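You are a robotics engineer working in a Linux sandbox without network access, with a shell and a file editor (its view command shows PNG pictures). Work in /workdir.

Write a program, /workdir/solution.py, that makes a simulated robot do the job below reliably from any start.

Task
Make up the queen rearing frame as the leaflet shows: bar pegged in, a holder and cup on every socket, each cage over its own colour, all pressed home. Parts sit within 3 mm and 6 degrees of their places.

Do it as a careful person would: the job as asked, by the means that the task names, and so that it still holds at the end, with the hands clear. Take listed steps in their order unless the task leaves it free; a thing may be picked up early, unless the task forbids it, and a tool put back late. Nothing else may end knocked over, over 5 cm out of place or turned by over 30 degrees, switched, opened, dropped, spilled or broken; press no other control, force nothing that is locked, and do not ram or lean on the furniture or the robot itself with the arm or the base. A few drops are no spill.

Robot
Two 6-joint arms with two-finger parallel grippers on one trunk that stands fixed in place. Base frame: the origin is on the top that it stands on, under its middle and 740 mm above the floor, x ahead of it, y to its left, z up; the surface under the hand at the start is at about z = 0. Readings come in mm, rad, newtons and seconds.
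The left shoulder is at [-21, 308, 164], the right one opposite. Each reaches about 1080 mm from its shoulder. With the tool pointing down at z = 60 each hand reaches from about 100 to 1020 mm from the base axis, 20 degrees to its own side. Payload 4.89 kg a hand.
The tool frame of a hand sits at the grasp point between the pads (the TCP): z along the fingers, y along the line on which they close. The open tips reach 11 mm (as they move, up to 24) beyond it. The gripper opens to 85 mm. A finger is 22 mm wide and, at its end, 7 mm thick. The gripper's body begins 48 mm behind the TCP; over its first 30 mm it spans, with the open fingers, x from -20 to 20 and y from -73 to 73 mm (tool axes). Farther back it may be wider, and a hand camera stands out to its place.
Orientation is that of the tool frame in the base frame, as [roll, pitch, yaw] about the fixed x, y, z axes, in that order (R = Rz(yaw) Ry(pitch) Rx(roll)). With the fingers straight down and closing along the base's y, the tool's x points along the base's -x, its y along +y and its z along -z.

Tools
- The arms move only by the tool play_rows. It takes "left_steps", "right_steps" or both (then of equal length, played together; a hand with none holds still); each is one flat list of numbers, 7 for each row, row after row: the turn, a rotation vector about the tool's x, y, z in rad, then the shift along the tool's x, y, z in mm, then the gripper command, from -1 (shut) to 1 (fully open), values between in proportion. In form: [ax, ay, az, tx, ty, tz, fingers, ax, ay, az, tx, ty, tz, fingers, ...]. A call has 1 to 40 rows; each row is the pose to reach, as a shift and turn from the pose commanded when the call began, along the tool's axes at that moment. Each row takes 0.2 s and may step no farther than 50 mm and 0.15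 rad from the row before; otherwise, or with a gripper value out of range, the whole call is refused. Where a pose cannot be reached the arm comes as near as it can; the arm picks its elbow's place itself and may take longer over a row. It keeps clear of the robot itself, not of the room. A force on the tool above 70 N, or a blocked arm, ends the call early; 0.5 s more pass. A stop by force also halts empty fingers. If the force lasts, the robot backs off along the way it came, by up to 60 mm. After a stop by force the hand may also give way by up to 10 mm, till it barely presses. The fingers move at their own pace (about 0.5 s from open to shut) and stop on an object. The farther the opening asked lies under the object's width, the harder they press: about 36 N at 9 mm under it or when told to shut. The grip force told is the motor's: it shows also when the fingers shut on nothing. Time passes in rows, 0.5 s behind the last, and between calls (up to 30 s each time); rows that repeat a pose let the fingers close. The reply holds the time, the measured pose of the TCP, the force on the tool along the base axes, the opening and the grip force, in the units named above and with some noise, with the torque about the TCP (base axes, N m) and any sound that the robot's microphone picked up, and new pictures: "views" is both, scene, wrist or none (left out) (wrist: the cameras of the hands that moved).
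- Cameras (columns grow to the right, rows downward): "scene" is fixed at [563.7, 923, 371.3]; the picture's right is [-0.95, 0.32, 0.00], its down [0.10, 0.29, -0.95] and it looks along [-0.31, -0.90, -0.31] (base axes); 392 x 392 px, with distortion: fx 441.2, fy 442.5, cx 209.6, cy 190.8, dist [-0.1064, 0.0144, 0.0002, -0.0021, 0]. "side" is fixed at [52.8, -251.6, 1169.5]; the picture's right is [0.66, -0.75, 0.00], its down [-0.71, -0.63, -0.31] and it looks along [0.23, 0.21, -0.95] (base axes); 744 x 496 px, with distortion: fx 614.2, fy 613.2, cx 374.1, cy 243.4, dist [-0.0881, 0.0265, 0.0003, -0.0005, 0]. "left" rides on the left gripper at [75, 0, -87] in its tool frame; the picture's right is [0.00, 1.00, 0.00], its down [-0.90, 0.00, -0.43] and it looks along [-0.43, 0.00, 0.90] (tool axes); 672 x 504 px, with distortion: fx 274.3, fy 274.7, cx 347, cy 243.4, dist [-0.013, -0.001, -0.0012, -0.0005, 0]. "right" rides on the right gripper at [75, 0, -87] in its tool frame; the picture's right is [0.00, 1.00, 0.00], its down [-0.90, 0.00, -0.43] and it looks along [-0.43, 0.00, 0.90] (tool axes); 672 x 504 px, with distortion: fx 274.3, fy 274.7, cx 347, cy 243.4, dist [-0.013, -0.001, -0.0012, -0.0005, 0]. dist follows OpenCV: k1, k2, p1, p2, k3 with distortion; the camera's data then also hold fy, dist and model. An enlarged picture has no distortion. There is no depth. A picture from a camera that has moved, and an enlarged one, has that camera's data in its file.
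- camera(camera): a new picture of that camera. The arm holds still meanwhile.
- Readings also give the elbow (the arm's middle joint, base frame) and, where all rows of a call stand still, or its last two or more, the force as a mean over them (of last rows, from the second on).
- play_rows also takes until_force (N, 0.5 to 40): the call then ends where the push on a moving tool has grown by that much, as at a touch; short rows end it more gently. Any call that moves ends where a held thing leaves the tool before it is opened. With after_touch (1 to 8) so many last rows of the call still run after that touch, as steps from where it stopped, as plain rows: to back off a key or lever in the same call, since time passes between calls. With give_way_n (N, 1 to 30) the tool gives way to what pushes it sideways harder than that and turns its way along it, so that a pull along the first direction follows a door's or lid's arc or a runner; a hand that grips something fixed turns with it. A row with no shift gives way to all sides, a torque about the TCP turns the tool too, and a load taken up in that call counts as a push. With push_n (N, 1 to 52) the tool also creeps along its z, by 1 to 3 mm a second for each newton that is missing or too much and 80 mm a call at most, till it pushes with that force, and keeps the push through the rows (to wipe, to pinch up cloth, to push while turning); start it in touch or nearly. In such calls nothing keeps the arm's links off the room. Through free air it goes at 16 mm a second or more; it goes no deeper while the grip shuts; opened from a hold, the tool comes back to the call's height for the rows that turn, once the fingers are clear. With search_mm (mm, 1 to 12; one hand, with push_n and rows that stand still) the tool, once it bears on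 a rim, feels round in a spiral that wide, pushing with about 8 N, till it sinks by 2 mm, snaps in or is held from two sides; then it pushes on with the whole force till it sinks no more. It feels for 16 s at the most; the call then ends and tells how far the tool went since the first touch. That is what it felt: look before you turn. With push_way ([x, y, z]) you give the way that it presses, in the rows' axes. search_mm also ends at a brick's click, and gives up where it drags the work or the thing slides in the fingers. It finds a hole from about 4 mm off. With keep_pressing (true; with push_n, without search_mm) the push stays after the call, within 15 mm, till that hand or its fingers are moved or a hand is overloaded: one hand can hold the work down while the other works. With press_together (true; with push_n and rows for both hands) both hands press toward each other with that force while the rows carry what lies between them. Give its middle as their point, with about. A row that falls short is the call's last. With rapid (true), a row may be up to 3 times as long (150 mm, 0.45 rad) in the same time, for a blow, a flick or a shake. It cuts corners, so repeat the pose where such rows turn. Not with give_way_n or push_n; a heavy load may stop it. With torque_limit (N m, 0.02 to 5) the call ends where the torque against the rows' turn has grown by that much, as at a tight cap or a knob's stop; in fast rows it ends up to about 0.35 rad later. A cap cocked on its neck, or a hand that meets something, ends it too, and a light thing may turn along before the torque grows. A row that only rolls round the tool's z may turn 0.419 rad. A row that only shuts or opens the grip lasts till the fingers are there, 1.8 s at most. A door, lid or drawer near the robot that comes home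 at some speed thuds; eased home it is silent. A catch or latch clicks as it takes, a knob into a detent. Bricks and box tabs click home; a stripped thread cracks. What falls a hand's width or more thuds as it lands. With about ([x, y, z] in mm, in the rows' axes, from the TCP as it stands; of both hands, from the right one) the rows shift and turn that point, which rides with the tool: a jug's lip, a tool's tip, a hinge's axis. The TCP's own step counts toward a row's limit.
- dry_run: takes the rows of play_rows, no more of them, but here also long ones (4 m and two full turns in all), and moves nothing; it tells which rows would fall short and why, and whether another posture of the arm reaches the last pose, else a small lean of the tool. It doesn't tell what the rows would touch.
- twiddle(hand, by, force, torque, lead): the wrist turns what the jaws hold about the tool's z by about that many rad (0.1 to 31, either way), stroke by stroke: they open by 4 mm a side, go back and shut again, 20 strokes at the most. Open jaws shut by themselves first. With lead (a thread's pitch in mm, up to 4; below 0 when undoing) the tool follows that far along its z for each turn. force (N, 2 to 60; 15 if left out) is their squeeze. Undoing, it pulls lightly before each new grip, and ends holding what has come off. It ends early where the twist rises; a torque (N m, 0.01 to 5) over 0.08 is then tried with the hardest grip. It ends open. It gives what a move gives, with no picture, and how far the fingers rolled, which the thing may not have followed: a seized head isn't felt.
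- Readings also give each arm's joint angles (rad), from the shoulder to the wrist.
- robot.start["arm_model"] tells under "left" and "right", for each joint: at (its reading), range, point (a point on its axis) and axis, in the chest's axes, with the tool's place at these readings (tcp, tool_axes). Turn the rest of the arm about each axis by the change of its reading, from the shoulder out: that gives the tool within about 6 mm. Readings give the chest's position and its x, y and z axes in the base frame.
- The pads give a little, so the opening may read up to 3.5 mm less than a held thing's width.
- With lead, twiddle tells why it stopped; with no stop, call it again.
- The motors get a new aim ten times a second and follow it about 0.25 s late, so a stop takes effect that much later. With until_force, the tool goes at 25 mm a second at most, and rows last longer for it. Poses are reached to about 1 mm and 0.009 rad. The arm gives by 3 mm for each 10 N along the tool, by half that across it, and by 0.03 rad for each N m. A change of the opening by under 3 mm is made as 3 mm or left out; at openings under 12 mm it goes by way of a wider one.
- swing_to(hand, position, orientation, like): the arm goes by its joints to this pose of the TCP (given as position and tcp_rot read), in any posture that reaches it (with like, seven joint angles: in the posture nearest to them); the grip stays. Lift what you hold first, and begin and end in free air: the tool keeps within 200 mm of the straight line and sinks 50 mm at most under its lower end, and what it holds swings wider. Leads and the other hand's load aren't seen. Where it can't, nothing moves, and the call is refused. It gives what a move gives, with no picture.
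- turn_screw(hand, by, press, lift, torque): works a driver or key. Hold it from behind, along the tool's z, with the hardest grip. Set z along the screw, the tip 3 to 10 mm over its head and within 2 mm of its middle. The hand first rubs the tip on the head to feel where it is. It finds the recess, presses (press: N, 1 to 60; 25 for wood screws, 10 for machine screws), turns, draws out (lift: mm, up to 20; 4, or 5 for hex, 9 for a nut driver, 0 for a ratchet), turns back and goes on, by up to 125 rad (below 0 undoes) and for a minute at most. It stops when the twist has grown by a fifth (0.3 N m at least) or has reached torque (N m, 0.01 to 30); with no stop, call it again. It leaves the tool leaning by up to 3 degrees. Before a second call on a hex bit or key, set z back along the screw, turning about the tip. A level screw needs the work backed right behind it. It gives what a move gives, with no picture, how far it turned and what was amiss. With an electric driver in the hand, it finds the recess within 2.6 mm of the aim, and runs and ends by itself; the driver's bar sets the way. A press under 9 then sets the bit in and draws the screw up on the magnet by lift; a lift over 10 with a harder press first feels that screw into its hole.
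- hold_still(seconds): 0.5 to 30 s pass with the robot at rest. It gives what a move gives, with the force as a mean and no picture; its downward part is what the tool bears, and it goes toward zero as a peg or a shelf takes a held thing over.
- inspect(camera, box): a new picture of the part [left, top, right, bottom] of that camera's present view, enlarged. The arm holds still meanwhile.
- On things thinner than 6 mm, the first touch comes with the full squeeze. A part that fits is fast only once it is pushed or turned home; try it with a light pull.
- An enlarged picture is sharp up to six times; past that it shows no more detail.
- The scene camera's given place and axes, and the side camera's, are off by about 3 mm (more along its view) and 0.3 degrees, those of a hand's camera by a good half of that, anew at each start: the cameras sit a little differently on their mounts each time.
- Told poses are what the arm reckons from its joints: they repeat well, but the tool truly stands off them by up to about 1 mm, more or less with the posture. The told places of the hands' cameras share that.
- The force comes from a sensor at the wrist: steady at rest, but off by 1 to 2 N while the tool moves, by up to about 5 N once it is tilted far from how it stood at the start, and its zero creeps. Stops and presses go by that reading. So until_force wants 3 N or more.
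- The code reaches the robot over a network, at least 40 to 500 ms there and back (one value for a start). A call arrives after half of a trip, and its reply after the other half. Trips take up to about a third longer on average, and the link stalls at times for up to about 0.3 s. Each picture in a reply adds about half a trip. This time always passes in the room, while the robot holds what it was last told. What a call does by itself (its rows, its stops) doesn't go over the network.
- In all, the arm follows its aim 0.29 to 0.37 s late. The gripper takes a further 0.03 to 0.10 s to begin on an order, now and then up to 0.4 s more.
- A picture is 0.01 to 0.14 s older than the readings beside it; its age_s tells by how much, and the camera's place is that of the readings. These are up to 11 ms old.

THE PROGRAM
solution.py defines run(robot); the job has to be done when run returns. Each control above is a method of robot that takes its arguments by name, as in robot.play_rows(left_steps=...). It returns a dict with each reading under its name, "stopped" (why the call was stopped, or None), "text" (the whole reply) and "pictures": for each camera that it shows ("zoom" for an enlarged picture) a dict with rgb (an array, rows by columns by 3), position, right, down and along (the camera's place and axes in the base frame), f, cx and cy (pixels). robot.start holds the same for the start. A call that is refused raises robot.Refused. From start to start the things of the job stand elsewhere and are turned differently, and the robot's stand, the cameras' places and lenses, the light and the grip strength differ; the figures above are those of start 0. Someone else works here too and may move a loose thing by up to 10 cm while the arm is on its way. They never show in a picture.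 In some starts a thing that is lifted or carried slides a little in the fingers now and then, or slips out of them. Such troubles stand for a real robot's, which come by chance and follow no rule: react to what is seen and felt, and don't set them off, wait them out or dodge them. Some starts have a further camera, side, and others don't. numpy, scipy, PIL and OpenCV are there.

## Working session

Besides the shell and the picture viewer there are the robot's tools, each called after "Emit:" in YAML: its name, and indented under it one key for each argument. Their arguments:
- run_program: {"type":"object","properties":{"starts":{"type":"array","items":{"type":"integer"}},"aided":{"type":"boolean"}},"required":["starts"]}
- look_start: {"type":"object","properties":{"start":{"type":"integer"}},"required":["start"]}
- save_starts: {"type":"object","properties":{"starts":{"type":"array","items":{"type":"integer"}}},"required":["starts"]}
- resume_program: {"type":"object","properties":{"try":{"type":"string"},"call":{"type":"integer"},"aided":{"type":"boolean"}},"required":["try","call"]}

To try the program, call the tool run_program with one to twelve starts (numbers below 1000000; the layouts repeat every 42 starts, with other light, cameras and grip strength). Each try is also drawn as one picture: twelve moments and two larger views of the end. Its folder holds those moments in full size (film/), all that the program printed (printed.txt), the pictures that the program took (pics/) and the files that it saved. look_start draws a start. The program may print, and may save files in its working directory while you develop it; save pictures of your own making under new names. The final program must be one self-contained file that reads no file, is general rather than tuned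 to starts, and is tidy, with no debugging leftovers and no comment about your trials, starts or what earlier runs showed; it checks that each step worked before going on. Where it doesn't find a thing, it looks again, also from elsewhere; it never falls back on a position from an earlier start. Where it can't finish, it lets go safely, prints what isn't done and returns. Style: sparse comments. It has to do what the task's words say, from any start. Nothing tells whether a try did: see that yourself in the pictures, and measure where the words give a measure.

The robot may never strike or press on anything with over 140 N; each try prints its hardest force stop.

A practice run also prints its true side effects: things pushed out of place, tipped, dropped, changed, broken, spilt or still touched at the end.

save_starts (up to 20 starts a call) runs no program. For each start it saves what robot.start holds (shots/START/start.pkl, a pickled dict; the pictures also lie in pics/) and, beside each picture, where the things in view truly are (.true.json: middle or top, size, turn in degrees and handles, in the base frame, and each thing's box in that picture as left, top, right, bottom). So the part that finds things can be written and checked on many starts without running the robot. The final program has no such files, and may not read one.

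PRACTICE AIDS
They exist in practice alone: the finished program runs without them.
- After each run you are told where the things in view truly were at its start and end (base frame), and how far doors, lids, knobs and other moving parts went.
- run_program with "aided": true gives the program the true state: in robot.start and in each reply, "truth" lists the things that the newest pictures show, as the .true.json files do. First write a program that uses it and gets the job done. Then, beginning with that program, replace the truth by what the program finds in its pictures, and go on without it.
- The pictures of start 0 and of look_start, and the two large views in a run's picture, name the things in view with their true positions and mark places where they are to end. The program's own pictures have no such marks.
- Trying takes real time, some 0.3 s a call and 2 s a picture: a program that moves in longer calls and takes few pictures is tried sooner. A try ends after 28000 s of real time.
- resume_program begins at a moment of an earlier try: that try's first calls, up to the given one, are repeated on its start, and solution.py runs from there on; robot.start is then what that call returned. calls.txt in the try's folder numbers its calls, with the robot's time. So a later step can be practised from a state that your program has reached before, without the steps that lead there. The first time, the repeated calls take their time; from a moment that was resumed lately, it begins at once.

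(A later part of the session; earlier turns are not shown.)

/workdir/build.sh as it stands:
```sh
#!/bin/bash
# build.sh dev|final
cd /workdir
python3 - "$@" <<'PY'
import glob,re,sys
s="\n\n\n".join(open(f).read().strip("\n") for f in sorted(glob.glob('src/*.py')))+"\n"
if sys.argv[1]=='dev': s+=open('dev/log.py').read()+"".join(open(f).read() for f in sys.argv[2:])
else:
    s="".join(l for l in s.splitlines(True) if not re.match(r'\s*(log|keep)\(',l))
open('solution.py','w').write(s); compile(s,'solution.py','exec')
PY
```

Emit:
run_program:
  starts: [113,115,116,117,118,119,120,121,122,123,125,84]

```text
start 113: the program ran to its end; ended at 2427 s after 1226 calls; force stops 0; side effects: none; picture: runs/056_start113/film.png
truly, at the start (base frame, mm): rearing frame middle [320.0, -120.0, 41.0], turned -90.0 degrees; cell bar middle [441.0, 292.0, 19.0], turned 62.0 degrees; locking peg middle [258.0, 103.0, 17.0], turned 39.0 degrees; locking peg middle [421.0, 120.0, 15.0], turned 116.0 degrees; cell cup middle [252.0, -359.0, 17.0], turned -67.0 degrees; cell cup middle [325.0, -451.0, 17.0], turned -13.0 degrees; cell cup middle [288.0, -356.0, 17.0], turned 90.0 degrees; cell cup middle [417.0, -441.0, 17.0], turned 57.0 degrees; cell cup middle [297.0, -417.0, 17.0], turned -39.0 degrees; cup holder middle [65.0, 275.0, 8.0], turned -32.0 degrees; queen cage middle [277.0, -554.0, 20.0], turned 3.0 degrees; cup holder middle [168.0, 263.0, 8.0], turned -130.0 degrees; queen cage middle [460.0, -368.0, 20.0], turned 176.0 degrees; cup holder middle [188.0, 6.0, 8.0], turned 149.0 degrees; queen cage middle [422.0, -151.0, 12.0], turned 89.0 degrees; cup holder middle [194.0, 178.0, 16.0], turned 180.0 degrees
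truly, at the end (base frame, mm): rearing frame middle [321.0, -121.0, 41.0], turned -90.0 degrees; cell bar middle [321.0, -122.0, 61.0], turned -90.0 degrees; locking peg middle [314.0, 0.0, 66.0], turned -90.0 degrees; locking peg middle [313.0, -243.0, 66.0], turned -90.0 degrees; cell cup middle [321.0, -166.0, 88.0], turned -122.0 degrees; cell cup middle [321.0, -78.0, 88.0], turned -94.0 degrees; cell cup middle [321.0, -210.0, 88.0], turned -133.0 degrees; cell cup middle [322.0, -34.0, 88.0], turned 94.0 degrees; cell cup middle [321.0, -122.0, 88.0], turned 104.0 degrees; cup holder middle [322.0, -34.0, 76.0], turned 60.0 degrees; queen cage middle [322.0, -34.0, 99.0], turned -157.0 degrees; cup holder middle [322.0, -78.0, 76.0], turned 4.0 degrees; queen cage middle [322.0, -78.0, 99.0], turned -6.0 degrees; cup holder middle [321.0, -166.0, 76.0], turned -76.0 degrees; queen cage middle [321.0, -122.0, 99.0], turned 14.0 degrees; cup holder middle [321.0, -210.0, 76.0], turned 55.0 degrees
The frame is made up.

start 115: the program ran to its end; ended at 2629 s after 1379 calls; force stops 0; side effects: none; picture: runs/056_start115/film.png
truly, at the start (base frame, mm): rearing frame middle [353.0, 23.0, 41.0], turned 44.0 degrees; cell bar middle [468.0, 349.0, 19.0], turned -171.0 degrees; locking peg middle [350.0, 472.0, 12.0], turned 125.0 degrees; locking peg middle [438.0, 290.0, 15.0], turned -107.0 degrees; cell cup middle [339.0, -362.0, 17.0], turned -152.0 degrees; cell cup middle [311.0, -151.0, 17.0], turned -7.0 degrees; cell cup middle [309.0, -407.0, 17.0], turned -85.0 degrees; cell cup middle [413.0, -447.0, 9.0], turned -33.0 degrees; cell cup middle [416.0, -324.0, 17.0], turned 92.0 degrees; cup holder middle [261.0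, 415.0, 16.0], turned -48.0 degrees; queen cage middle [468.0, -273.0, 20.0], turned -46.0 degrees; cup holder middle [244.0, 352.0, 16.0], turned -8.0 degrees; queen cage middle [389.0, -377.0, 20.0], turned 139.0 degrees; cup holder middle [116.0, 263.0, 8.0], turned 106.0 degrees; queen cage middle [372.0, -183.0, 20.0], turned -129.0 degrees; cup holder middle [278.0, 267.0, 16.0], turned 35.0 degrees
truly, at the end (base frame, mm): rearing frame middle [352.0, 24.0, 41.0], turned 44.0 degrees; cell bar middle [352.0, 24.0, 61.0], turned 44.0 degrees; locking peg middle [444.0, 104.0, 66.0], turned -81.0 degrees; locking peg middle [269.0, -66.0, 66.0], turned 44.0 degrees; cell cup middle [352.0, 24.0, 88.0], turned -167.0 degrees; cell cup middle [415.0, 85.0, 88.0], turned 121.0 degrees; cell cup middle [320.0, -7.0, 88.0], turned 35.0 degrees; cell cup middle [288.0, -37.0, 88.0], turned 38.0 degrees; cell cup middle [383.0, 54.0, 88.0], turned -131.0 degrees; cup holder middle [383.0, 54.0, 76.0], turned 80.0 degrees; queen cage middle [288.0, -37.0, 99.0], turned -12.0 degrees; cup holder middle [320.0, -7.0, 76.0], turned 53.0 degrees; queen cage middle [320.0, -6.0, 99.0], turned -146.0 degrees; cup holder middle [415.0, 85.0, 76.0], turned 44.0 degrees; queen cage middle [352.0, 24.0, 99.0], turned -44.0 degrees; cup holder middle [288.0, -37.0, 76.0], turned 67.0 degrees
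The frame is made up.

start 116: the program ran to its end; ended at 2619 s after 1258 calls; force stops 0; side effects: none; picture: runs/056_start116/film.png
truly, at the start (base frame, mm): rearing frame middle [348.0, 155.0, 41.0], turned 161.0 degrees; cell bar middle [506.0, 385.0, 19.0], turned 10.0 degrees; locking peg middle [532.0, 520.0, 7.0], turned 5.0 degrees; locking peg middle [544.0, 452.0, 10.0], turned -81.0 degrees; cell cup middle [316.0, -36.0, 17.0], turned -37.0 degrees; cell cup middle [414.0, -310.0, 17.0], turned -91.0 degrees; cell cup middle [332.0, -293.0, 17.0], turned -151.0 degrees; cell cup middle [302.0, -167.0, 17.0], turned -54.0 degrees; cell cup middle [373.0, -291.0, 17.0], turned 42.0 degrees; cup holder middle [250.0, 524.0, 16.0], turned 39.0 degrees; queen cage middle [381.0, -127.0, 20.0], turned -118.0 degrees; cup holder middle [176.0, 484.0, 8.0], turned 76.0 degrees; queen cage middle [464.0, -215.0, 20.0], turned -105.0 degrees; cup holder middle [201.0, 457.0, 8.0], turned -16.0 degrees; queen cage middle [496.0, -24.0, 17.0], turned 30.0 degrees; cup holder middle [246.0, 327.0, 16.0], turned -30.0 degrees
truly, at the end (base frame, mm): rearing frame middle [346.0, 154.0, 41.0], turned 161.0 degrees; cell bar middle [346.0, 154.0, 61.0], turned 161.0 degrees; locking peg middle [233.0, 201.0, 66.0], turned 161.0 degrees; locking peg middle [464.0, 121.0, 66.0], turned 161.0 degrees; cell cup middle [263.0, 183.0, 88.0], turned 131.0 degrees; cell cup middle [430.0, 126.0, 88.0], turned -101.0 degrees; cell cup middle [388.0, 139.0, 88.0], turned 158.0 degrees; cell cup middle [305.0, 168.0, 88.0], turned 171.0 degrees; cell cup middle [346.0, 154.0, 88.0], turned -24.0 degrees; cup holder middle [305.0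, 168.0, 76.0], turned -57.0 degrees; queen cage middle [429.0, 125.0, 99.0], turned -17.0 degrees; cup holder middle [429.0, 125.0, 76.0], turned 77.0 degrees; queen cage middle [388.0, 140.0, 99.0], turned -25.0 degrees; cup holder middle [346.0, 154.0, 76.0], turned -137.0 degrees; queen cage middle [346.0, 154.0, 99.0], turned -103.0 degrees; cup holder middle [388.0, 140.0, 76.0], turned 79.0 degrees
the holder on blue: the holder is not where it was; looking again
The frame is made up.

start 117: the program ran to its end; ended at 2387 s after 1292 calls; force stops 0; side effects: none; picture: runs/056_start117/film.png
truly, at the start (base frame, mm): rearing frame middle [337.0, -67.0, 41.0], turned -90.0 degrees; cell bar middle [315.0, 374.0, 19.0], turned 2.0 degrees; locking peg middle [398.0, 173.0, 15.0], turned 114.0 degrees; locking peg middle [392.0, 305.0, 15.0], turned -46.0 degrees; cell cup middle [350.0, -544.0, 9.0], turned 128.0 degrees; cell cup middle [324.0, -364.0, 17.0], turned -171.0 degrees; cell cup middle [265.0, -346.0, 17.0], turned 169.0 degrees; cell cup middle [416.0, -455.0, 17.0], turned -51.0 degrees; cell cup middle [303.0, -319.0, 17.0], turned 92.0 degrees; cup holder middle [128.0, 314.0, 11.0], turned 176.0 degrees; queen cage middle [368.0, -374.0, 20.0], turned -143.0 degrees; cup holder middle [44.0, 262.0, 8.0], turned 58.0 degrees; queen cage middle [269.0, -451.0, 20.0], turned -82.0 degrees; cup holder middle [32.0, 84.0, 8.0], turned 133.0 degrees; queen cage middle [406.0, -246.0, 19.0], turned 98.0 degrees; cup holder middle [35.0, 174.0, 8.0], turned 120.0 degrees
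truly, at the end (base frame, mm): rearing frame middle [338.0, -69.0, 41.0], turned -90.0 degrees; cell bar middle [338.0, -69.0, 61.0], turned -90.0 degrees; locking peg middle [332.0, 53.0, 66.0], turned -90.0 degrees; locking peg middle [330.0, -190.0, 66.0], turned -91.0 degrees; cell cup middle [338.0, 19.0, 88.0], turned -65.0 degrees; cell cup middle [338.0, -70.0, 88.0], turned -48.0 degrees; cell cup middle [338.0, -113.0, 88.0], turned 173.0 degrees; cell cup middle [338.0, -26.0, 88.0], turned 114.0 degrees; cell cup middle [337.0, -158.0, 88.0], turned -127.0 degrees; cup holder middle [339.0, 19.0, 76.0], turned 82.0 degrees; queen cage middle [339.0, 19.0, 99.0], turned -156.0 degrees; cup holder middle [338.0, -69.0, 76.0], turned 134.0 degrees; queen cage middle [338.0, -25.0, 99.0], turned -86.0 degrees; cup holder middle [338.0, -25.0, 76.0], turned 86.0 degrees; queen cage middle [338.0, -69.0, 99.0], turned 102.0 degrees; cup holder middle [337.0, -113.0, 76.0], turned 119.0 degrees
The frame is made up.

start 118: the program ran to its end; ended at 2408 s after 1301 calls; force stops 0; side effects: none; picture: runs/056_start118/film.png
truly, at the start (base frame, mm): rearing frame middle [370.0, 130.0, 41.0], turned -90.0 degrees; cell bar middle [521.0, 489.0, 19.0], turned 56.0 degrees; locking peg middle [325.0, 534.0, 15.0], turned 154.0 degrees; locking peg middle [354.0, 334.0, 15.0], turned -178.0 degrees; cell cup middle [338.0, -124.0, 17.0], turned 59.0 degrees; cell cup middle [553.0, -263.0, 6.0], turned 89.0 degrees; cell cup middle [368.0, -189.0, 17.0], turned -79.0 degrees; cell cup middle [395.0, -113.0, 17.0], turned -52.0 degrees; cell cup middle [307.0, -82.0, 17.0], turned 128.0 degrees; cup holder middle [238.0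, 486.0, 16.0], turned 94.0 degrees; queen cage middle [486.0, -281.0, 20.0], turned -159.0 degrees; cup holder middle [213.0, 571.0, 8.0], turned -149.0 degrees; queen cage middle [518.0, -191.0, 20.0], turned 20.0 degrees; cup holder middle [243.0, 355.0, 16.0], turned -14.0 degrees; queen cage middle [485.0, 116.0, 12.0], turned -32.0 degrees; cup holder middle [209.0, 273.0, 8.0], turned 71.0 degrees
truly, at the end (base frame, mm): rearing frame middle [371.0, 129.0, 41.0], turned -90.0 degrees; cell bar middle [371.0, 129.0, 61.0], turned -90.0 degrees; locking peg middle [365.0, 7.0, 66.0], turned -90.0 degrees; locking peg middle [364.0, 251.0, 66.0], turned -90.0 degrees; cell cup middle [371.0, 129.0, 88.0], turned 69.0 degrees; cell cup middle [371.0, 216.0, 88.0], turned -72.0 degrees; cell cup middle [371.0, 172.0, 88.0], turned -53.0 degrees; cell cup middle [372.0, 85.0, 88.0], turned 12.0 degrees; cell cup middle [372.0, 41.0, 88.0], turned -169.0 degrees; cup holder middle [371.0, 173.0, 76.0], turned 109.0 degrees; queen cage middle [371.0, 217.0, 99.0], turned 40.0 degrees; cup holder middle [371.0, 217.0, 76.0], turned 180.0 degrees; queen cage middle [371.0, 173.0, 99.0], turned -7.0 degrees; cup holder middle [372.0, 85.0, 76.0], turned 16.0 degrees; queen cage middle [371.0, 129.0, 99.0], turned 64.0 degrees; cup holder middle [372.0, 41.0, 76.0], turned 16.0 degrees
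the peg at the white end: the peg is not where it was; looking again
The frame is made up.

start 119: the program ran to its end; ended at 2875 s after 1294 calls; force stops 0; side effects: none; picture: runs/056_start119/film.png
truly, at the start (base frame, mm): rearing frame middle [308.0, 143.0, 41.0], turned 161.0 degrees; cell bar middle [513.0, 500.0, 19.0], turned -97.0 degrees; locking peg middle [367.0, 357.0, 15.0], turned -70.0 degrees; locking peg middle [337.0, 416.0, 15.0], turned 139.0 degrees; cell cup middle [510.0, -93.0, 17.0], turned -9.0 degrees; cell cup middle [472.0, -175.0, 17.0], turned -52.0 degrees; cell cup middle [349.0, -146.0, 17.0], turned -53.0 degrees; cell cup middle [373.0, -222.0, 17.0], turned 41.0 degrees; cell cup middle [520.0, -261.0, 17.0], turned -63.0 degrees; cup holder middle [244.0, 521.0, 16.0], turned -57.0 degrees; queen cage middle [305.0, -205.0, 20.0], turned -84.0 degrees; cup holder middle [219.0, 567.0, 11.0], turned -174.0 degrees; queen cage middle [411.0, -389.0, 11.0], turned -46.0 degrees; cup holder middle [125.0, 287.0, 8.0], turned -28.0 degrees; queen cage middle [405.0, 33.0, 12.0], turned -105.0 degrees; cup holder middle [283.0, 268.0, 8.0], turned 73.0 degrees
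truly, at the end (base frame, mm): rearing frame middle [306.0, 142.0, 41.0], turned 161.0 degrees; cell bar middle [305.0, 142.0, 61.0], turned 161.0 degrees; locking peg middle [423.0, 108.0, 66.0], turned 161.0 degrees; locking peg middle [193.0, 189.0, 66.0], turned 161.0 degrees; cell cup middle [264.0, 157.0, 88.0], turned 156.0 degrees; cell cup middle [305.0, 142.0, 88.0], turned 74.0 degrees; cell cup middle [222.0, 171.0, 88.0], turned -70.0 degrees; cell cup middle [347.0, 127.0, 88.0], turned 176.0 degrees; cell cup middle [388.0, 112.0, 88.0], turned 156.0 degrees; cup holder middle [222.0, 171.0, 76.0], turned 35.0 degrees; queen cage middle [388.0, 113.0, 99.0], turned -46.0 degrees; cup holder middle [388.0, 113.0, 76.0], turned -55.0 degrees; queen cage middle [347.0, 128.0, 99.0], turned -119.0 degrees; cup holder middle [347.0, 128.0, 76.0], turned 11.0 degrees; queen cage middle [305.0, 142.0, 99.0], turned 115.0 degrees; cup holder middle [264.0, 157.0, 76.0], turned 74.0 degrees
the holder on yellow: the left hand fell short; looking again
The frame is made up.

start 120: the program ran to its end; ended at 2572 s after 1345 calls; force stops 0; side effects: none; picture: runs/056_start120/film.png
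truly, at the start (base frame, mm): rearing frame middle [310.0, 39.0, 41.0], turned 26.0 degrees; cell bar middle [316.0, 372.0, 19.0], turned 90.0 degrees; locking peg middle [523.0, 331.0, 15.0], turned -51.0 degrees; locking peg middle [436.0, 243.0, 15.0], turned 136.0 degrees; cell cup middle [475.0, -202.0, 17.0], turned -74.0 degrees; cell cup middle [463.0, -245.0, 17.0], turned -73.0 degrees; cell cup middle [355.0, -274.0, 17.0], turned -120.0 degrees; cell cup middle [665.0, -230.0, 9.0], turned 170.0 degrees; cell cup middle [388.0, -222.0, 17.0], turned -71.0 degrees; cup holder middle [240.0, 435.0, 16.0], turned -82.0 degrees; queen cage middle [454.0, -377.0, 20.0], turned 151.0 degrees; cup holder middle [168.0, 361.0, 8.0], turned 45.0 degrees; queen cage middle [338.0, -348.0, 20.0], turned 96.0 degrees; cup holder middle [156.0, 232.0, 8.0], turned -160.0 degrees; queen cage middle [475.0, -166.0, 20.0], turned -144.0 degrees; cup holder middle [287.0, 203.0, 16.0], turned 101.0 degrees
truly, at the end (base frame, mm): rearing frame middle [309.0, 44.0, 41.0], turned 25.0 degrees; cell bar middle [309.0, 43.0, 61.0], turned 25.0 degrees; locking peg middle [422.0, 88.0, 66.0], turned 25.0 degrees; locking peg middle [202.0, -15.0, 66.0], turned 26.0 degrees; cell cup middle [348.0, 62.0, 88.0], turned -6.0 degrees; cell cup middle [269.0, 25.0, 88.0], turned 96.0 degrees; cell cup middle [309.0, 43.0, 88.0], turned -97.0 degrees; cell cup middle [228.0, 6.0, 88.0], turned -117.0 degrees; cell cup middle [389.0, 81.0, 88.0], turned 21.0 degrees; cup holder middle [229.0, 6.0, 76.0], turned 50.0 degrees; queen cage middle [229.0, 6.0, 99.0], turned -62.0 degrees; cup holder middle [269.0, 25.0, 76.0], turned 90.0 degrees; queen cage middle [269.0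, 25.0, 99.0], turned -98.0 degrees; cup holder middle [349.0, 62.0, 76.0], turned 71.0 degrees; queen cage middle [309.0, 43.0, 99.0], turned -119.0 degrees; queen cage middle [349.0, 62.0, 99.0], turned 160.0 degrees
the cage on green: the green cage is not in the fingers; looking again
The frame is made up.

start 121: the program ran to its end; ended at 2682 s after 1336 calls; force stops 0; side effects: none; picture: runs/056_start121/film.png
truly, at the start (base frame, mm): rearing frame middle [412.0, 138.0, 41.0], turned -91.0 degrees; cell bar middle [392.0, 587.0, 11.0], turned -1.0 degrees; locking peg middle [523.0, 488.0, 15.0], turned -44.0 degrees; locking peg middle [413.0, 429.0, 15.0], turned 146.0 degrees; cell cup middle [378.0, -269.0, 17.0], turned 97.0 degrees; cell cup middle [304.0, -148.0, 17.0], turned -117.0 degrees; cell cup middle [339.0, -105.0, 17.0], turned -45.0 degrees; cell cup middle [484.0, -295.0, 17.0], turned -131.0 degrees; cup holder middle [208.0, 529.0, 8.0], turned -32.0 degrees; queen cage middle [482.0, -238.0, 20.0], turned 154.0 degrees; cup holder middle [192.0, 482.0, 8.0], turned 40.0 degrees; queen cage middle [498.0, -180.0, 20.0], turned 153.0 degrees; queen cage middle [371.0, -55.0, 20.0], turned 68.0 degrees; cup holder middle [253.0, 325.0, 16.0], turned 91.0 degrees; queen cage middle [301.0, -192.0, 20.0], turned 155.0 degrees; cup holder middle [244.0, 412.0, 16.0], turned 153.0 degrees
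truly, at the end (base frame, mm): rearing frame middle [412.0, 137.0, 41.0], turned -90.0 degrees; cell bar middle [412.0, 136.0, 61.0], turned -90.0 degrees; locking peg middle [405.0, 14.0, 66.0], turned -90.0 degrees; locking peg middle [405.0, 258.0, 66.0], turned -89.0 degrees; cell cup middle [412.0, 136.0, 88.0], turned 163.0 degrees; cell cup middle [413.0, 92.0, 88.0], turned -70.0 degrees; cell cup middle [412.0, 49.0, 88.0], turned -172.0 degrees; cell cup middle [412.0, 180.0, 88.0], turned 179.0 degrees; cell cup middle [413.0, 224.0, 88.0], turned 4.0 degrees; cup holder middle [412.0, 48.0, 76.0], turned -165.0 degrees; queen cage middle [413.0, 224.0, 99.0], turned -3.0 degrees; cup holder middle [413.0, 224.0, 76.0], turned 79.0 degrees; queen cage middle [413.0, 180.0, 99.0], turned -169.0 degrees; cup holder middle [412.0, 136.0, 76.0], turned -28.0 degrees; queen cage middle [412.0, 136.0, 99.0], turned 158.0 degrees; cup holder middle [412.0, 92.0, 76.0], turned 78.0 degrees
The frame is made up.

start 122: the program ran to its end; ended at 2995 s after 1254 calls; force stops 0; side effects: none; picture: runs/056_start122/film.png
truly, at the start (base frame, mm): rearing frame middle [355.0, 167.0, 41.0], turned 9.0 degrees; cell bar middle [518.0, 490.0, 19.0], turned -116.0 degrees; locking peg middle [407.0, 552.0, 15.0], turned 118.0 degrees; locking peg middle [407.0, 371.0, 15.0], turned 154.0 degrees; cell cup middle [278.0, -346.0, 6.0], turned 156.0 degrees; cell cup middle [524.0, -302.0, 17.0], turned 117.0 degrees; cell cup middle [480.0, -260.0, 17.0], turned -158.0 degrees; cell cup middle [301.0, -259.0, 17.0], turned -60.0 degrees; cell cup middle [491.0, -116.0, 17.0], turned -32.0 degrees; cup holder middle [248.0, 498.0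, 16.0], turned -105.0 degrees; queen cage middle [366.0, -232.0, 20.0], turned -53.0 degrees; cup holder middle [173.0, 487.0, 8.0], turned 75.0 degrees; queen cage middle [509.0, -179.0, 19.0], turned 96.0 degrees; cup holder middle [226.0, 355.0, 10.0], turned -175.0 degrees; queen cage middle [463.0, -8.0, 16.0], turned 147.0 degrees; cup holder middle [256.0, 274.0, 8.0], turned 172.0 degrees
truly, at the end (base frame, mm): rearing frame middle [356.0, 169.0, 41.0], turned 8.0 degrees; cell bar middle [355.0, 169.0, 61.0], turned 8.0 degrees; locking peg middle [478.0, 178.0, 66.0], turned 8.0 degrees; locking peg middle [235.0, 146.0, 66.0], turned 8.0 degrees; cell cup middle [268.0, 157.0, 88.0], turned 89.0 degrees; cell cup middle [311.0, 163.0, 88.0], turned 23.0 degrees; cell cup middle [355.0, 169.0, 88.0], turned -57.0 degrees; cell cup middle [398.0, 175.0, 88.0], turned 60.0 degrees; cell cup middle [442.0, 180.0, 88.0], turned 75.0 degrees; cup holder middle [399.0, 174.0, 76.0], turned 93.0 degrees; queen cage middle [268.0, 157.0, 99.0], turned -65.0 degrees; cup holder middle [268.0, 157.0, 76.0], turned 79.0 degrees; queen cage middle [311.0, 163.0, 99.0], turned 99.0 degrees; cup holder middle [442.0, 180.0, 76.0], turned -116.0 degrees; queen cage middle [355.0, 169.0, 99.0], turned -106.0 degrees; cup holder middle [355.0, 169.0, 76.0], turned 84.0 degrees
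The frame is made up.

start 123: the program ran to its end; ended at 2536 s after 1286 calls; force stops 0; side effects: none; picture: runs/056_start123/film.png
truly, at the start (base frame, mm): rearing frame middle [363.0, 171.0, 41.0], turned -178.0 degrees; cell bar middle [520.0, 511.0, 19.0], turned -112.0 degrees; locking peg middle [407.0, 448.0, 15.0], turned -69.0 degrees; locking peg middle [343.0, 306.0, 15.0], turned -153.0 degrees; cell cup middle [501.0, -227.0, 17.0], turned -177.0 degrees; cell cup middle [304.0, -147.0, 17.0], turned 121.0 degrees; cell cup middle [369.0, -107.0, 17.0], turned -152.0 degrees; cell cup middle [496.0, -190.0, 17.0], turned -174.0 degrees; cell cup middle [495.0, -260.0, 17.0], turned -165.0 degrees; cup holder middle [157.0, 499.0, 8.0], turned -76.0 degrees; queen cage middle [565.0, -371.0, 12.0], turned -39.0 degrees; cup holder middle [249.0, 522.0, 16.0], turned 44.0 degrees; queen cage middle [340.0, -67.0, 20.0], turned -160.0 degrees; cup holder middle [272.0, 299.0, 16.0], turned 80.0 degrees; queen cage middle [480.0, 42.0, 12.0], turned 20.0 degrees; cup holder middle [167.0, 320.0, 8.0], turned -30.0 degrees
truly, at the end (base frame, mm): rearing frame middle [362.0, 169.0, 41.0], turned -177.0 degrees; cell bar middle [362.0, 170.0, 61.0], turned -178.0 degrees; locking peg middle [239.0, 171.0, 66.0], turned -178.0 degrees; locking peg middle [483.0, 182.0, 66.0], turned -177.0 degrees; cell cup middle [405.0, 171.0, 88.0], turned -89.0 degrees; cell cup middle [318.0, 168.0, 88.0], turned 97.0 degrees; cell cup middle [273.0, 166.0, 88.0], turned -177.0 degrees; cell cup middle [361.0, 170.0, 88.0], turned 54.0 degrees; cell cup middle [449.0, 173.0, 88.0], turned -42.0 degrees; cup holder middle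 [318.0, 168.0, 76.0], turned 93.0 degrees; queen cage middle [450.0, 173.0, 99.0], turned -169.0 degrees; cup holder middle [450.0, 173.0, 76.0], turned 118.0 degrees; queen cage middle [406.0, 172.0, 99.0], turned -9.0 degrees; cup holder middle [362.0, 170.0, 76.0], turned -59.0 degrees; queen cage middle [362.0, 170.0, 99.0], turned 43.0 degrees; cup holder middle [406.0, 172.0, 76.0], turned 84.0 degrees
The frame is made up.

start 125: the program ran to its end; ended at 2468 s after 1312 calls; force stops 0; side effects: none; picture: runs/056_start125/film.png
truly, at the start (base frame, mm): rearing frame middle [310.0, 166.0, 41.0], turned 18.0 degrees; cell bar middle [479.0, 465.0, 19.0], turned 79.0 degrees; locking peg middle [349.0, 470.0, 15.0], turned -12.0 degrees; locking peg middle [382.0, 366.0, 15.0], turned -77.0 degrees; cell cup middle [362.0, -191.0, 17.0], turned -108.0 degrees; cell cup middle [489.0, -92.0, 17.0], turned 145.0 degrees; cell cup middle [374.0, -101.0, 17.0], turned -149.0 degrees; cell cup middle [386.0, -250.0, 17.0], turned 110.0 degrees; cell cup middle [348.0, -165.0, 17.0], turned -102.0 degrees; cup holder middle [191.0, 501.0, 8.0], turned 87.0 degrees; queen cage middle [479.0, -295.0, 20.0], turned 152.0 degrees; cup holder middle [265.0, 567.0, 16.0], turned 110.0 degrees; queen cage middle [346.0, -309.0, 19.0], turned -66.0 degrees; cup holder middle [183.0, 291.0, 8.0], turned 4.0 degrees; queen cage middle [487.0, 113.0, 12.0], turned -10.0 degrees; cup holder middle [196.0, 349.0, 8.0], turned -16.0 degrees
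truly, at the end (base frame, mm): rearing frame middle [310.0, 168.0, 41.0], turned 18.0 degrees; cell bar middle [309.0, 167.0, 61.0], turned 18.0 degrees; locking peg middle [428.0, 199.0, 66.0], turned 18.0 degrees; locking peg middle [196.0, 122.0, 66.0], turned 18.0 degrees; cell cup middle [267.0, 153.0, 88.0], turned -133.0 degrees; cell cup middle [350.0, 181.0, 88.0], turned 113.0 degrees; cell cup middle [393.0, 195.0, 88.0], turned 67.0 degrees; cell cup middle [225.0, 139.0, 88.0], turned 137.0 degrees; cell cup middle [309.0, 167.0, 88.0], turned -147.0 degrees; cup holder middle [225.0, 140.0, 76.0], turned 88.0 degrees; queen cage middle [225.0, 140.0, 99.0], turned -104.0 degrees; queen cage middle [267.0, 154.0, 99.0], turned -75.0 degrees; cup holder middle [267.0, 154.0, 76.0], turned 109.0 degrees; queen cage middle [309.0, 167.0, 99.0], turned -85.0 degrees; cup holder middle [309.0, 167.0, 76.0], turned -52.0 degrees; queen cage middle [351.0, 181.0, 99.0], turned 105.0 degrees
The frame is made up.

start 84: the program ran to its end; ended at 2656 s after 1370 calls; force stops 0; side effects: none; picture: runs/056_start84/film.png
truly, at the start (base frame, mm): rearing frame middle [426.0, 26.0, 41.0], turned -93.0 degrees; cell bar middle [465.0, 335.0, 19.0], turned -90.0 degrees; locking peg middle [359.0, 218.0, 15.0], turned -66.0 degrees; locking peg middle [363.0, 399.0, 15.0], turned 93.0 degrees; cell cup middle [363.0, -285.0, 17.0], turned 75.0 degrees; cell cup middle [495.0, -372.0, 17.0], turned -14.0 degrees; cell cup middle [418.0, -333.0, 17.0], turned 64.0 degrees; cell cup middle [397.0, -287.0, 17.0], turned 36.0 degrees; cell cup middle [339.0, -169.0, 17.0], turned -104.0 degrees; cup holder middle [298.0, 412.0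, 16.0], turned 66.0 degrees; queen cage middle [498.0, -259.0, 20.0], turned -166.0 degrees; cup holder middle [178.0, 407.0, 8.0], turned -113.0 degrees; queen cage middle [222.0, -428.0, 11.0], turned -124.0 degrees; cup holder middle [293.0, 257.0, 16.0], turned 12.0 degrees; queen cage middle [501.0, -167.0, 20.0], turned -99.0 degrees; cup holder middle [219.0, 232.0, 8.0], turned -172.0 degrees
truly, at the end (base frame, mm): rearing frame middle [427.0, 24.0, 41.0], turned -93.0 degrees; cell bar middle [428.0, 24.0, 61.0], turned -93.0 degrees; locking peg middle [425.0, 146.0, 66.0], turned -93.0 degrees; locking peg middle [414.0, -98.0, 66.0], turned -93.0 degrees; cell cup middle [428.0, 24.0, 88.0], turned 56.0 degrees; cell cup middle [432.0, 112.0, 88.0], turned -32.0 degrees; cell cup middle [429.0, 67.0, 88.0], turned -49.0 degrees; cell cup middle [425.0, -20.0, 88.0], turned 24.0 degrees; cell cup middle [423.0, -64.0, 88.0], turned -64.0 degrees; cup holder middle [423.0, -64.0, 76.0], turned 41.0 degrees; queen cage middle [432.0, 112.0, 99.0], turned 153.0 degrees; cup holder middle [432.0, 111.0, 76.0], turned 59.0 degrees; queen cage middle [430.0, 68.0, 99.0], turned -115.0 degrees; cup holder middle [428.0, 24.0, 76.0], turned 84.0 degrees; queen cage middle [428.0, 24.0, 99.0], turned 55.0 degrees; cup holder middle [430.0, 68.0, 76.0], turned 118.0 degrees
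the holder on yellow: the holder is not where it was; looking again
the cage on green: the green cage is not where it was; looking again
The frame is made up.
```

```bash
cd /workdir && python3 dev/sum.py 056; grep -n "stands\|PINCH" runs/056_start115/log.txt | tail -12
```

```text
113 40:survey | 2271:pinch 1.6/2.2 | 2344:pinch 2.0/2.2 | cpu 338.79 MB 257 
115 33:survey | 185:no look at [ 3.5 520.1 14. ] | 199:no look at [ 3.5 520.1 14. ] | 541:pinch 1.7/2.2 | 2134:stop 8 (right hand): the forc | 2324:pinch 1.7/2.2 | 2443:pinch 1.9/2.2 | 2592:pinch 1.6/0 | cpu 478.59 MB 257 
116 47:survey | 646:pinch 1.3/2.2 | 674:! holder is not where it was | 2395:pinch 0.3/0 | 2484:pinch 1.7/2.2 | cpu 411.55 MB 251 
117 36:survey | 1271:PRESS cup -1.40 50.30 | 1437:PRESS cup -1.50 49.00 | 1644:survey | 2305:pinch 1.6/2.2 | cpu 375.71 MB 256 
118 35:survey | 399:! peg is not where it was | 514:pinch 0.5/0 | 1628:PRESS cup -1.50 50.00 | 2246:pinch 1.6/2.2 | 2305:pinch 0.5/0 | 2340:pinch 0.3/0 | cpu 474.60 MB 253 
119 54:survey | 589:pinch 1.4/2.2 | 1299:! left hand fell short | 1398:PRESS holder -1.50 11.40 snap | 1765:PRESS cup -2.30 49.70 | 1868:PRESS cup -1.70 48.50 | 1971:PRESS cup -1.80 49.60 | 2076:PRESS cup -2.10 49.40 | 2692:pinch 1.6/2.2 | 2759:pinch 0.9/0 | 2799:pinch 1.9/2.2 | cpu 373.42 MB 252 
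120 34:survey | 575:pinch 0.3/0 | 607:pinch 1.9/2.2 | 714:pinch 1.2/2.2 | 1865:! green cage is not in the fingers | 1914:survey | 2314:stop 10 (right hand): the for | 2423:pinch 0.8/0 | 2490:pinch 0.5/0 | cpu 451.66 MB 258 
121 40:survey | 533:pinch 0.3/0 | 1621:PRESS cup -1.40 48.20 | 2514:pinch 0.6/0 | 2548:pinch 1.7/2.2 | 2611:pinch 0.3/0 | cpu 441.84 MB 250 
122 45:survey | 592:pinch 2.0/2.2 | 2492:pinch 0.4/0 | 2679:pinch 2.1/2.2 | 2718:pinch 1.2/0 | 2854:pinch 0.4/0 | cpu 775.40 MB 254 
123 40:survey | 2323:pinch 0.5/0 | 2360:pinch 1.3/2.2 | 2429:pinch 0.7/0 | 2462:pinch 1.7/2.2 | cpu 416.15 MB 254 
125 36:survey | 551:pinch 0.1/0 | 582:pinch 1.5/2.2 | 701:pinch 1.3/2.2 | 2383:pinch 0.6/0 | cpu 392.36 MB 253 
84 35:survey | 601:stop 2 (left hand): the force | 957:! holder is not where it was | 1740:! green cage is not where it was | 2279:pinch 0.5/0 | 2508:pinch 1.5/2.2 | 2604:pinch 1.6/2.2 | cpu 467.52 MB 251 
bar 12 [-0.4 -0.2 -0.   0.1  0.2]
holder 60 [-1.5 -0.3  0.2  0.5  0.9]
cup 60 [-2.3 -1.4 -0.9 -0.5 -0.2]
cage 60 [-1.2 -0.3  0.1  0.8  0.9]
951:2512     stands [0.6 1.3 0.2] [ 0.9 -0.2 -2.7] 0.50
955:2527     stands [ 0.4 -0.2  0.2] [-0.   0.2 -0.1] 0.55
958:2535     stands [-0.5 -0.4  0.7] [ 0.1 -0.2 -0. ] 0.67
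961:2538     stands [-0.1 -0.2  0.4] [-0.1 -0.2 -0. ] 0.64
964:2542     stands [-0.   0.   0.1] [-0.1 -0.1  0. ] 0.73
967:2546     stands [0.1 0.1 0.1] [-0.  -0.2 -0. ] 0.67
970:2550     stands [ 0.  -0.1 -0.1] [-0.1 -0.2  0. ] 0.72
974:2559     stands [0.4 1.1 0.2] [ 0.8  0.  -3.6] 0.52
978:2572     stands [0.9 1.  1.6] [ 0.7 -0.5 -4.3] 0.52
979:2592    PINCH left 1.60 0 [-0.2  0.2 -1. ] 23.00 14.00 1
983:2603     stands [0.8 0.1 0.1] [ 0.2 -0.2  0.8] 0.56
987:2617     stands [ 1.  -0.2  0.3] [ 0.  -0.3 -0.7] 0.54
```

```bash
cd /workdir && tail -22 runs/056_start115/log.txt | cut -c1-160; cat dev/show.py
```

```text
2546     stands [0.1 0.1 0.1] [-0.  -0.2 -0. ] 0.67
2550         view 271 look call 1349
2550     frame [0.  0.4 0.1] 0.02 0.67
2550     stands [ 0.  -0.1 -0.1] [-0.1 -0.2  0. ] 0.72
2555         view 272 look call 1351
2559         view 273 look call 1353
2559     frame [ 0.1 -0.1  0.1] -0.05 0.68
2559     stands [0.4 1.1 0.2] [ 0.8  0.  -3.6] 0.52
2568         view 274 look call 1355
2572         view 275 look call 1357
2572     frame [ 0.1 -0.2  0.2] 0.07 0.69
2572     stands [0.9 1.  1.6] [ 0.7 -0.5 -4.3] 0.52
2592    PINCH left 1.60 0 [-0.2  0.2 -1. ] 23.00 14.00 1
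2600         view 276 look call 1370
2603         view 277 look call 1372
2603     frame [0.  0.2 0.3] -0.02 0.67
2603     stands [0.8 0.1 0.1] [ 0.2 -0.2  0.8] 0.56
2613         view 278 look call 1374
2617         view 279 look call 1376
2617     frame [-0.5  0.4  0.2] -0.02 0.69
2617     stands [ 1.  -0.2  0.3] [ 0.  -0.3 -0.7] 0.54
2628 cpu 478.59 MB 257
import sys; sys.path.insert(0,'/workdir/dev')
from lib import *
run=glob.glob("/workdir/runs/"+sys.argv[1]+("" if "start" in sys.argv[1] else "*"))[0]; a=[x for x in sys.argv[2:] if x!='p']; ns=[int(x) for x in a]
show(run,ns,cols=2 if len(ns)<5 else 3,w=560 if len(ns)<5 else 420,plain='p' in sys.argv)
```

View /workdir/runs/056_start115/film.png

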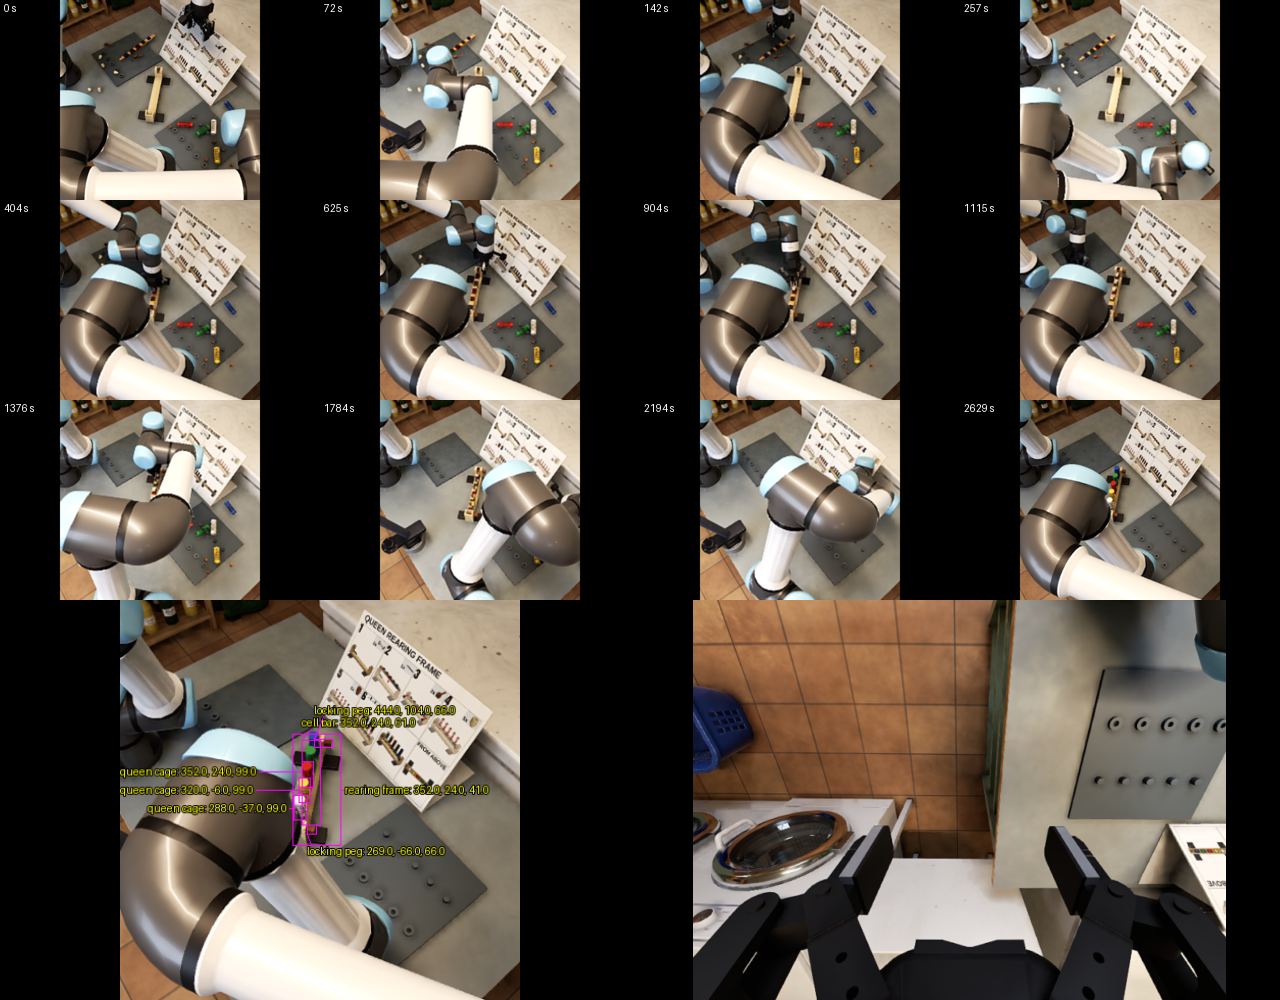

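```bash
cd /workdir && python3 dev/show.py 056_start115 276 277 278 279 p
```

```text
(no output)
```

View /workdir/tmp/a.png

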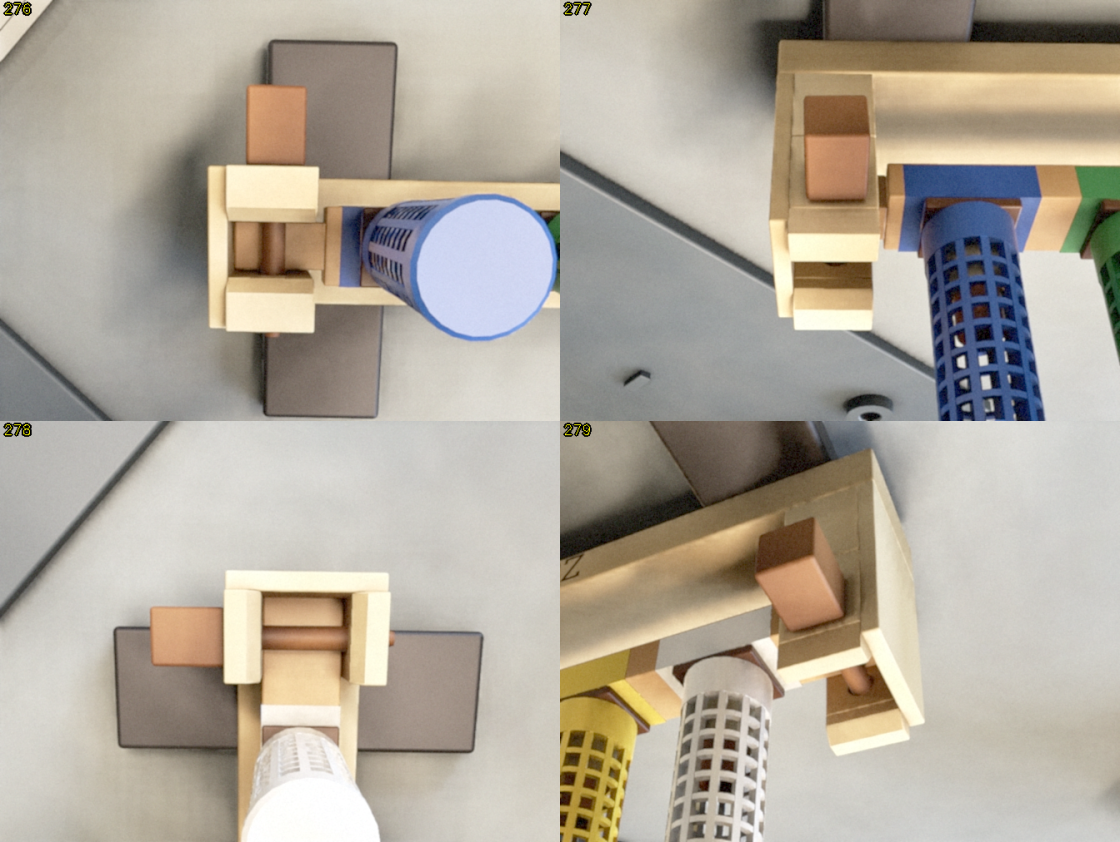

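```bash
cd /workdir && ./build.sh final && python3 dev/lint.py && grep -nE "log\(|keep\(|open\(|pickle|import |#" solution.py | cut -c1-170; md5sum solution.py; cp solution.py tmp/final_v1.py
```

```text
unused top ['run']
unused attrs set()
2361 lines; longest 140 over 140: 0
5:import collections
6:import contextlib
7:import copy
8:import functools
9:import heapq
10:import itertools
12:import cv2
13:import numpy as np
14:from scipy import ndimage
15:from scipy.spatial.transform import Rotation
189:# The frame's x runs to its narrow slot and the pegs enter from -y. The bar's x runs to its tongue.
190:# A small part's origin is the end that goes in first, and its z points back from there.
198:# The bench is the table; its origin lies midway between the two mats. The easel bears the leaflet.
200:FURNITURE = (345, -1200, 0), (1000, 1200, 200)  # what stands behind the table
203:GRAZE = 0.7  # fingers may come this much nearer to the table and the mats than to other things
560:    rgb *= 1 + 0.3 * ramp(rgb.max(2, keepdims=True), 242, 256)  # what is blown out is brighter than it reads
582:              "bright": np.log(contrast).clip(-0.5, 0.5)}
744:# What a patch of each colour may be, and the least area that it has then.
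747:# Each part on a socket: the height of its lower end over the bar's underside, and how far it goes in.
750:SURE, CERTAIN = 0.3, 0.43  # the share of a thing's edges that must be found, when it is sought and when it is checked
751:ARM_FOOT = (78, 0, 29), (102, 29, 190)  # its flange, and the zone that the robot keeps its hands out of
847:        self.bumps = []  # where the fingers have met something that was not seen
934:            shade = np.log(view.rgb.mean(2, dtype="f4") + 8)
1129:STIFFNESS = 2.4  # N for each mm that the arm is aimed into something
1398:# Where the pads may take a part: the stretch along its axis, the best point and length of contact, and its width.
1399:# Flat sides can also be taken on a line that lies higher than the axis by rise.
1406:LEEWAY = 3.5  # how far each finger opens to let go
1722:# How the frame may have been pushed: along its length, and across at either end.
2000:                self.shove(*shove)  # a cup can roll out of sight under the rail
fde637a9c32c15ef79def8a35ee57107  solution.py
```

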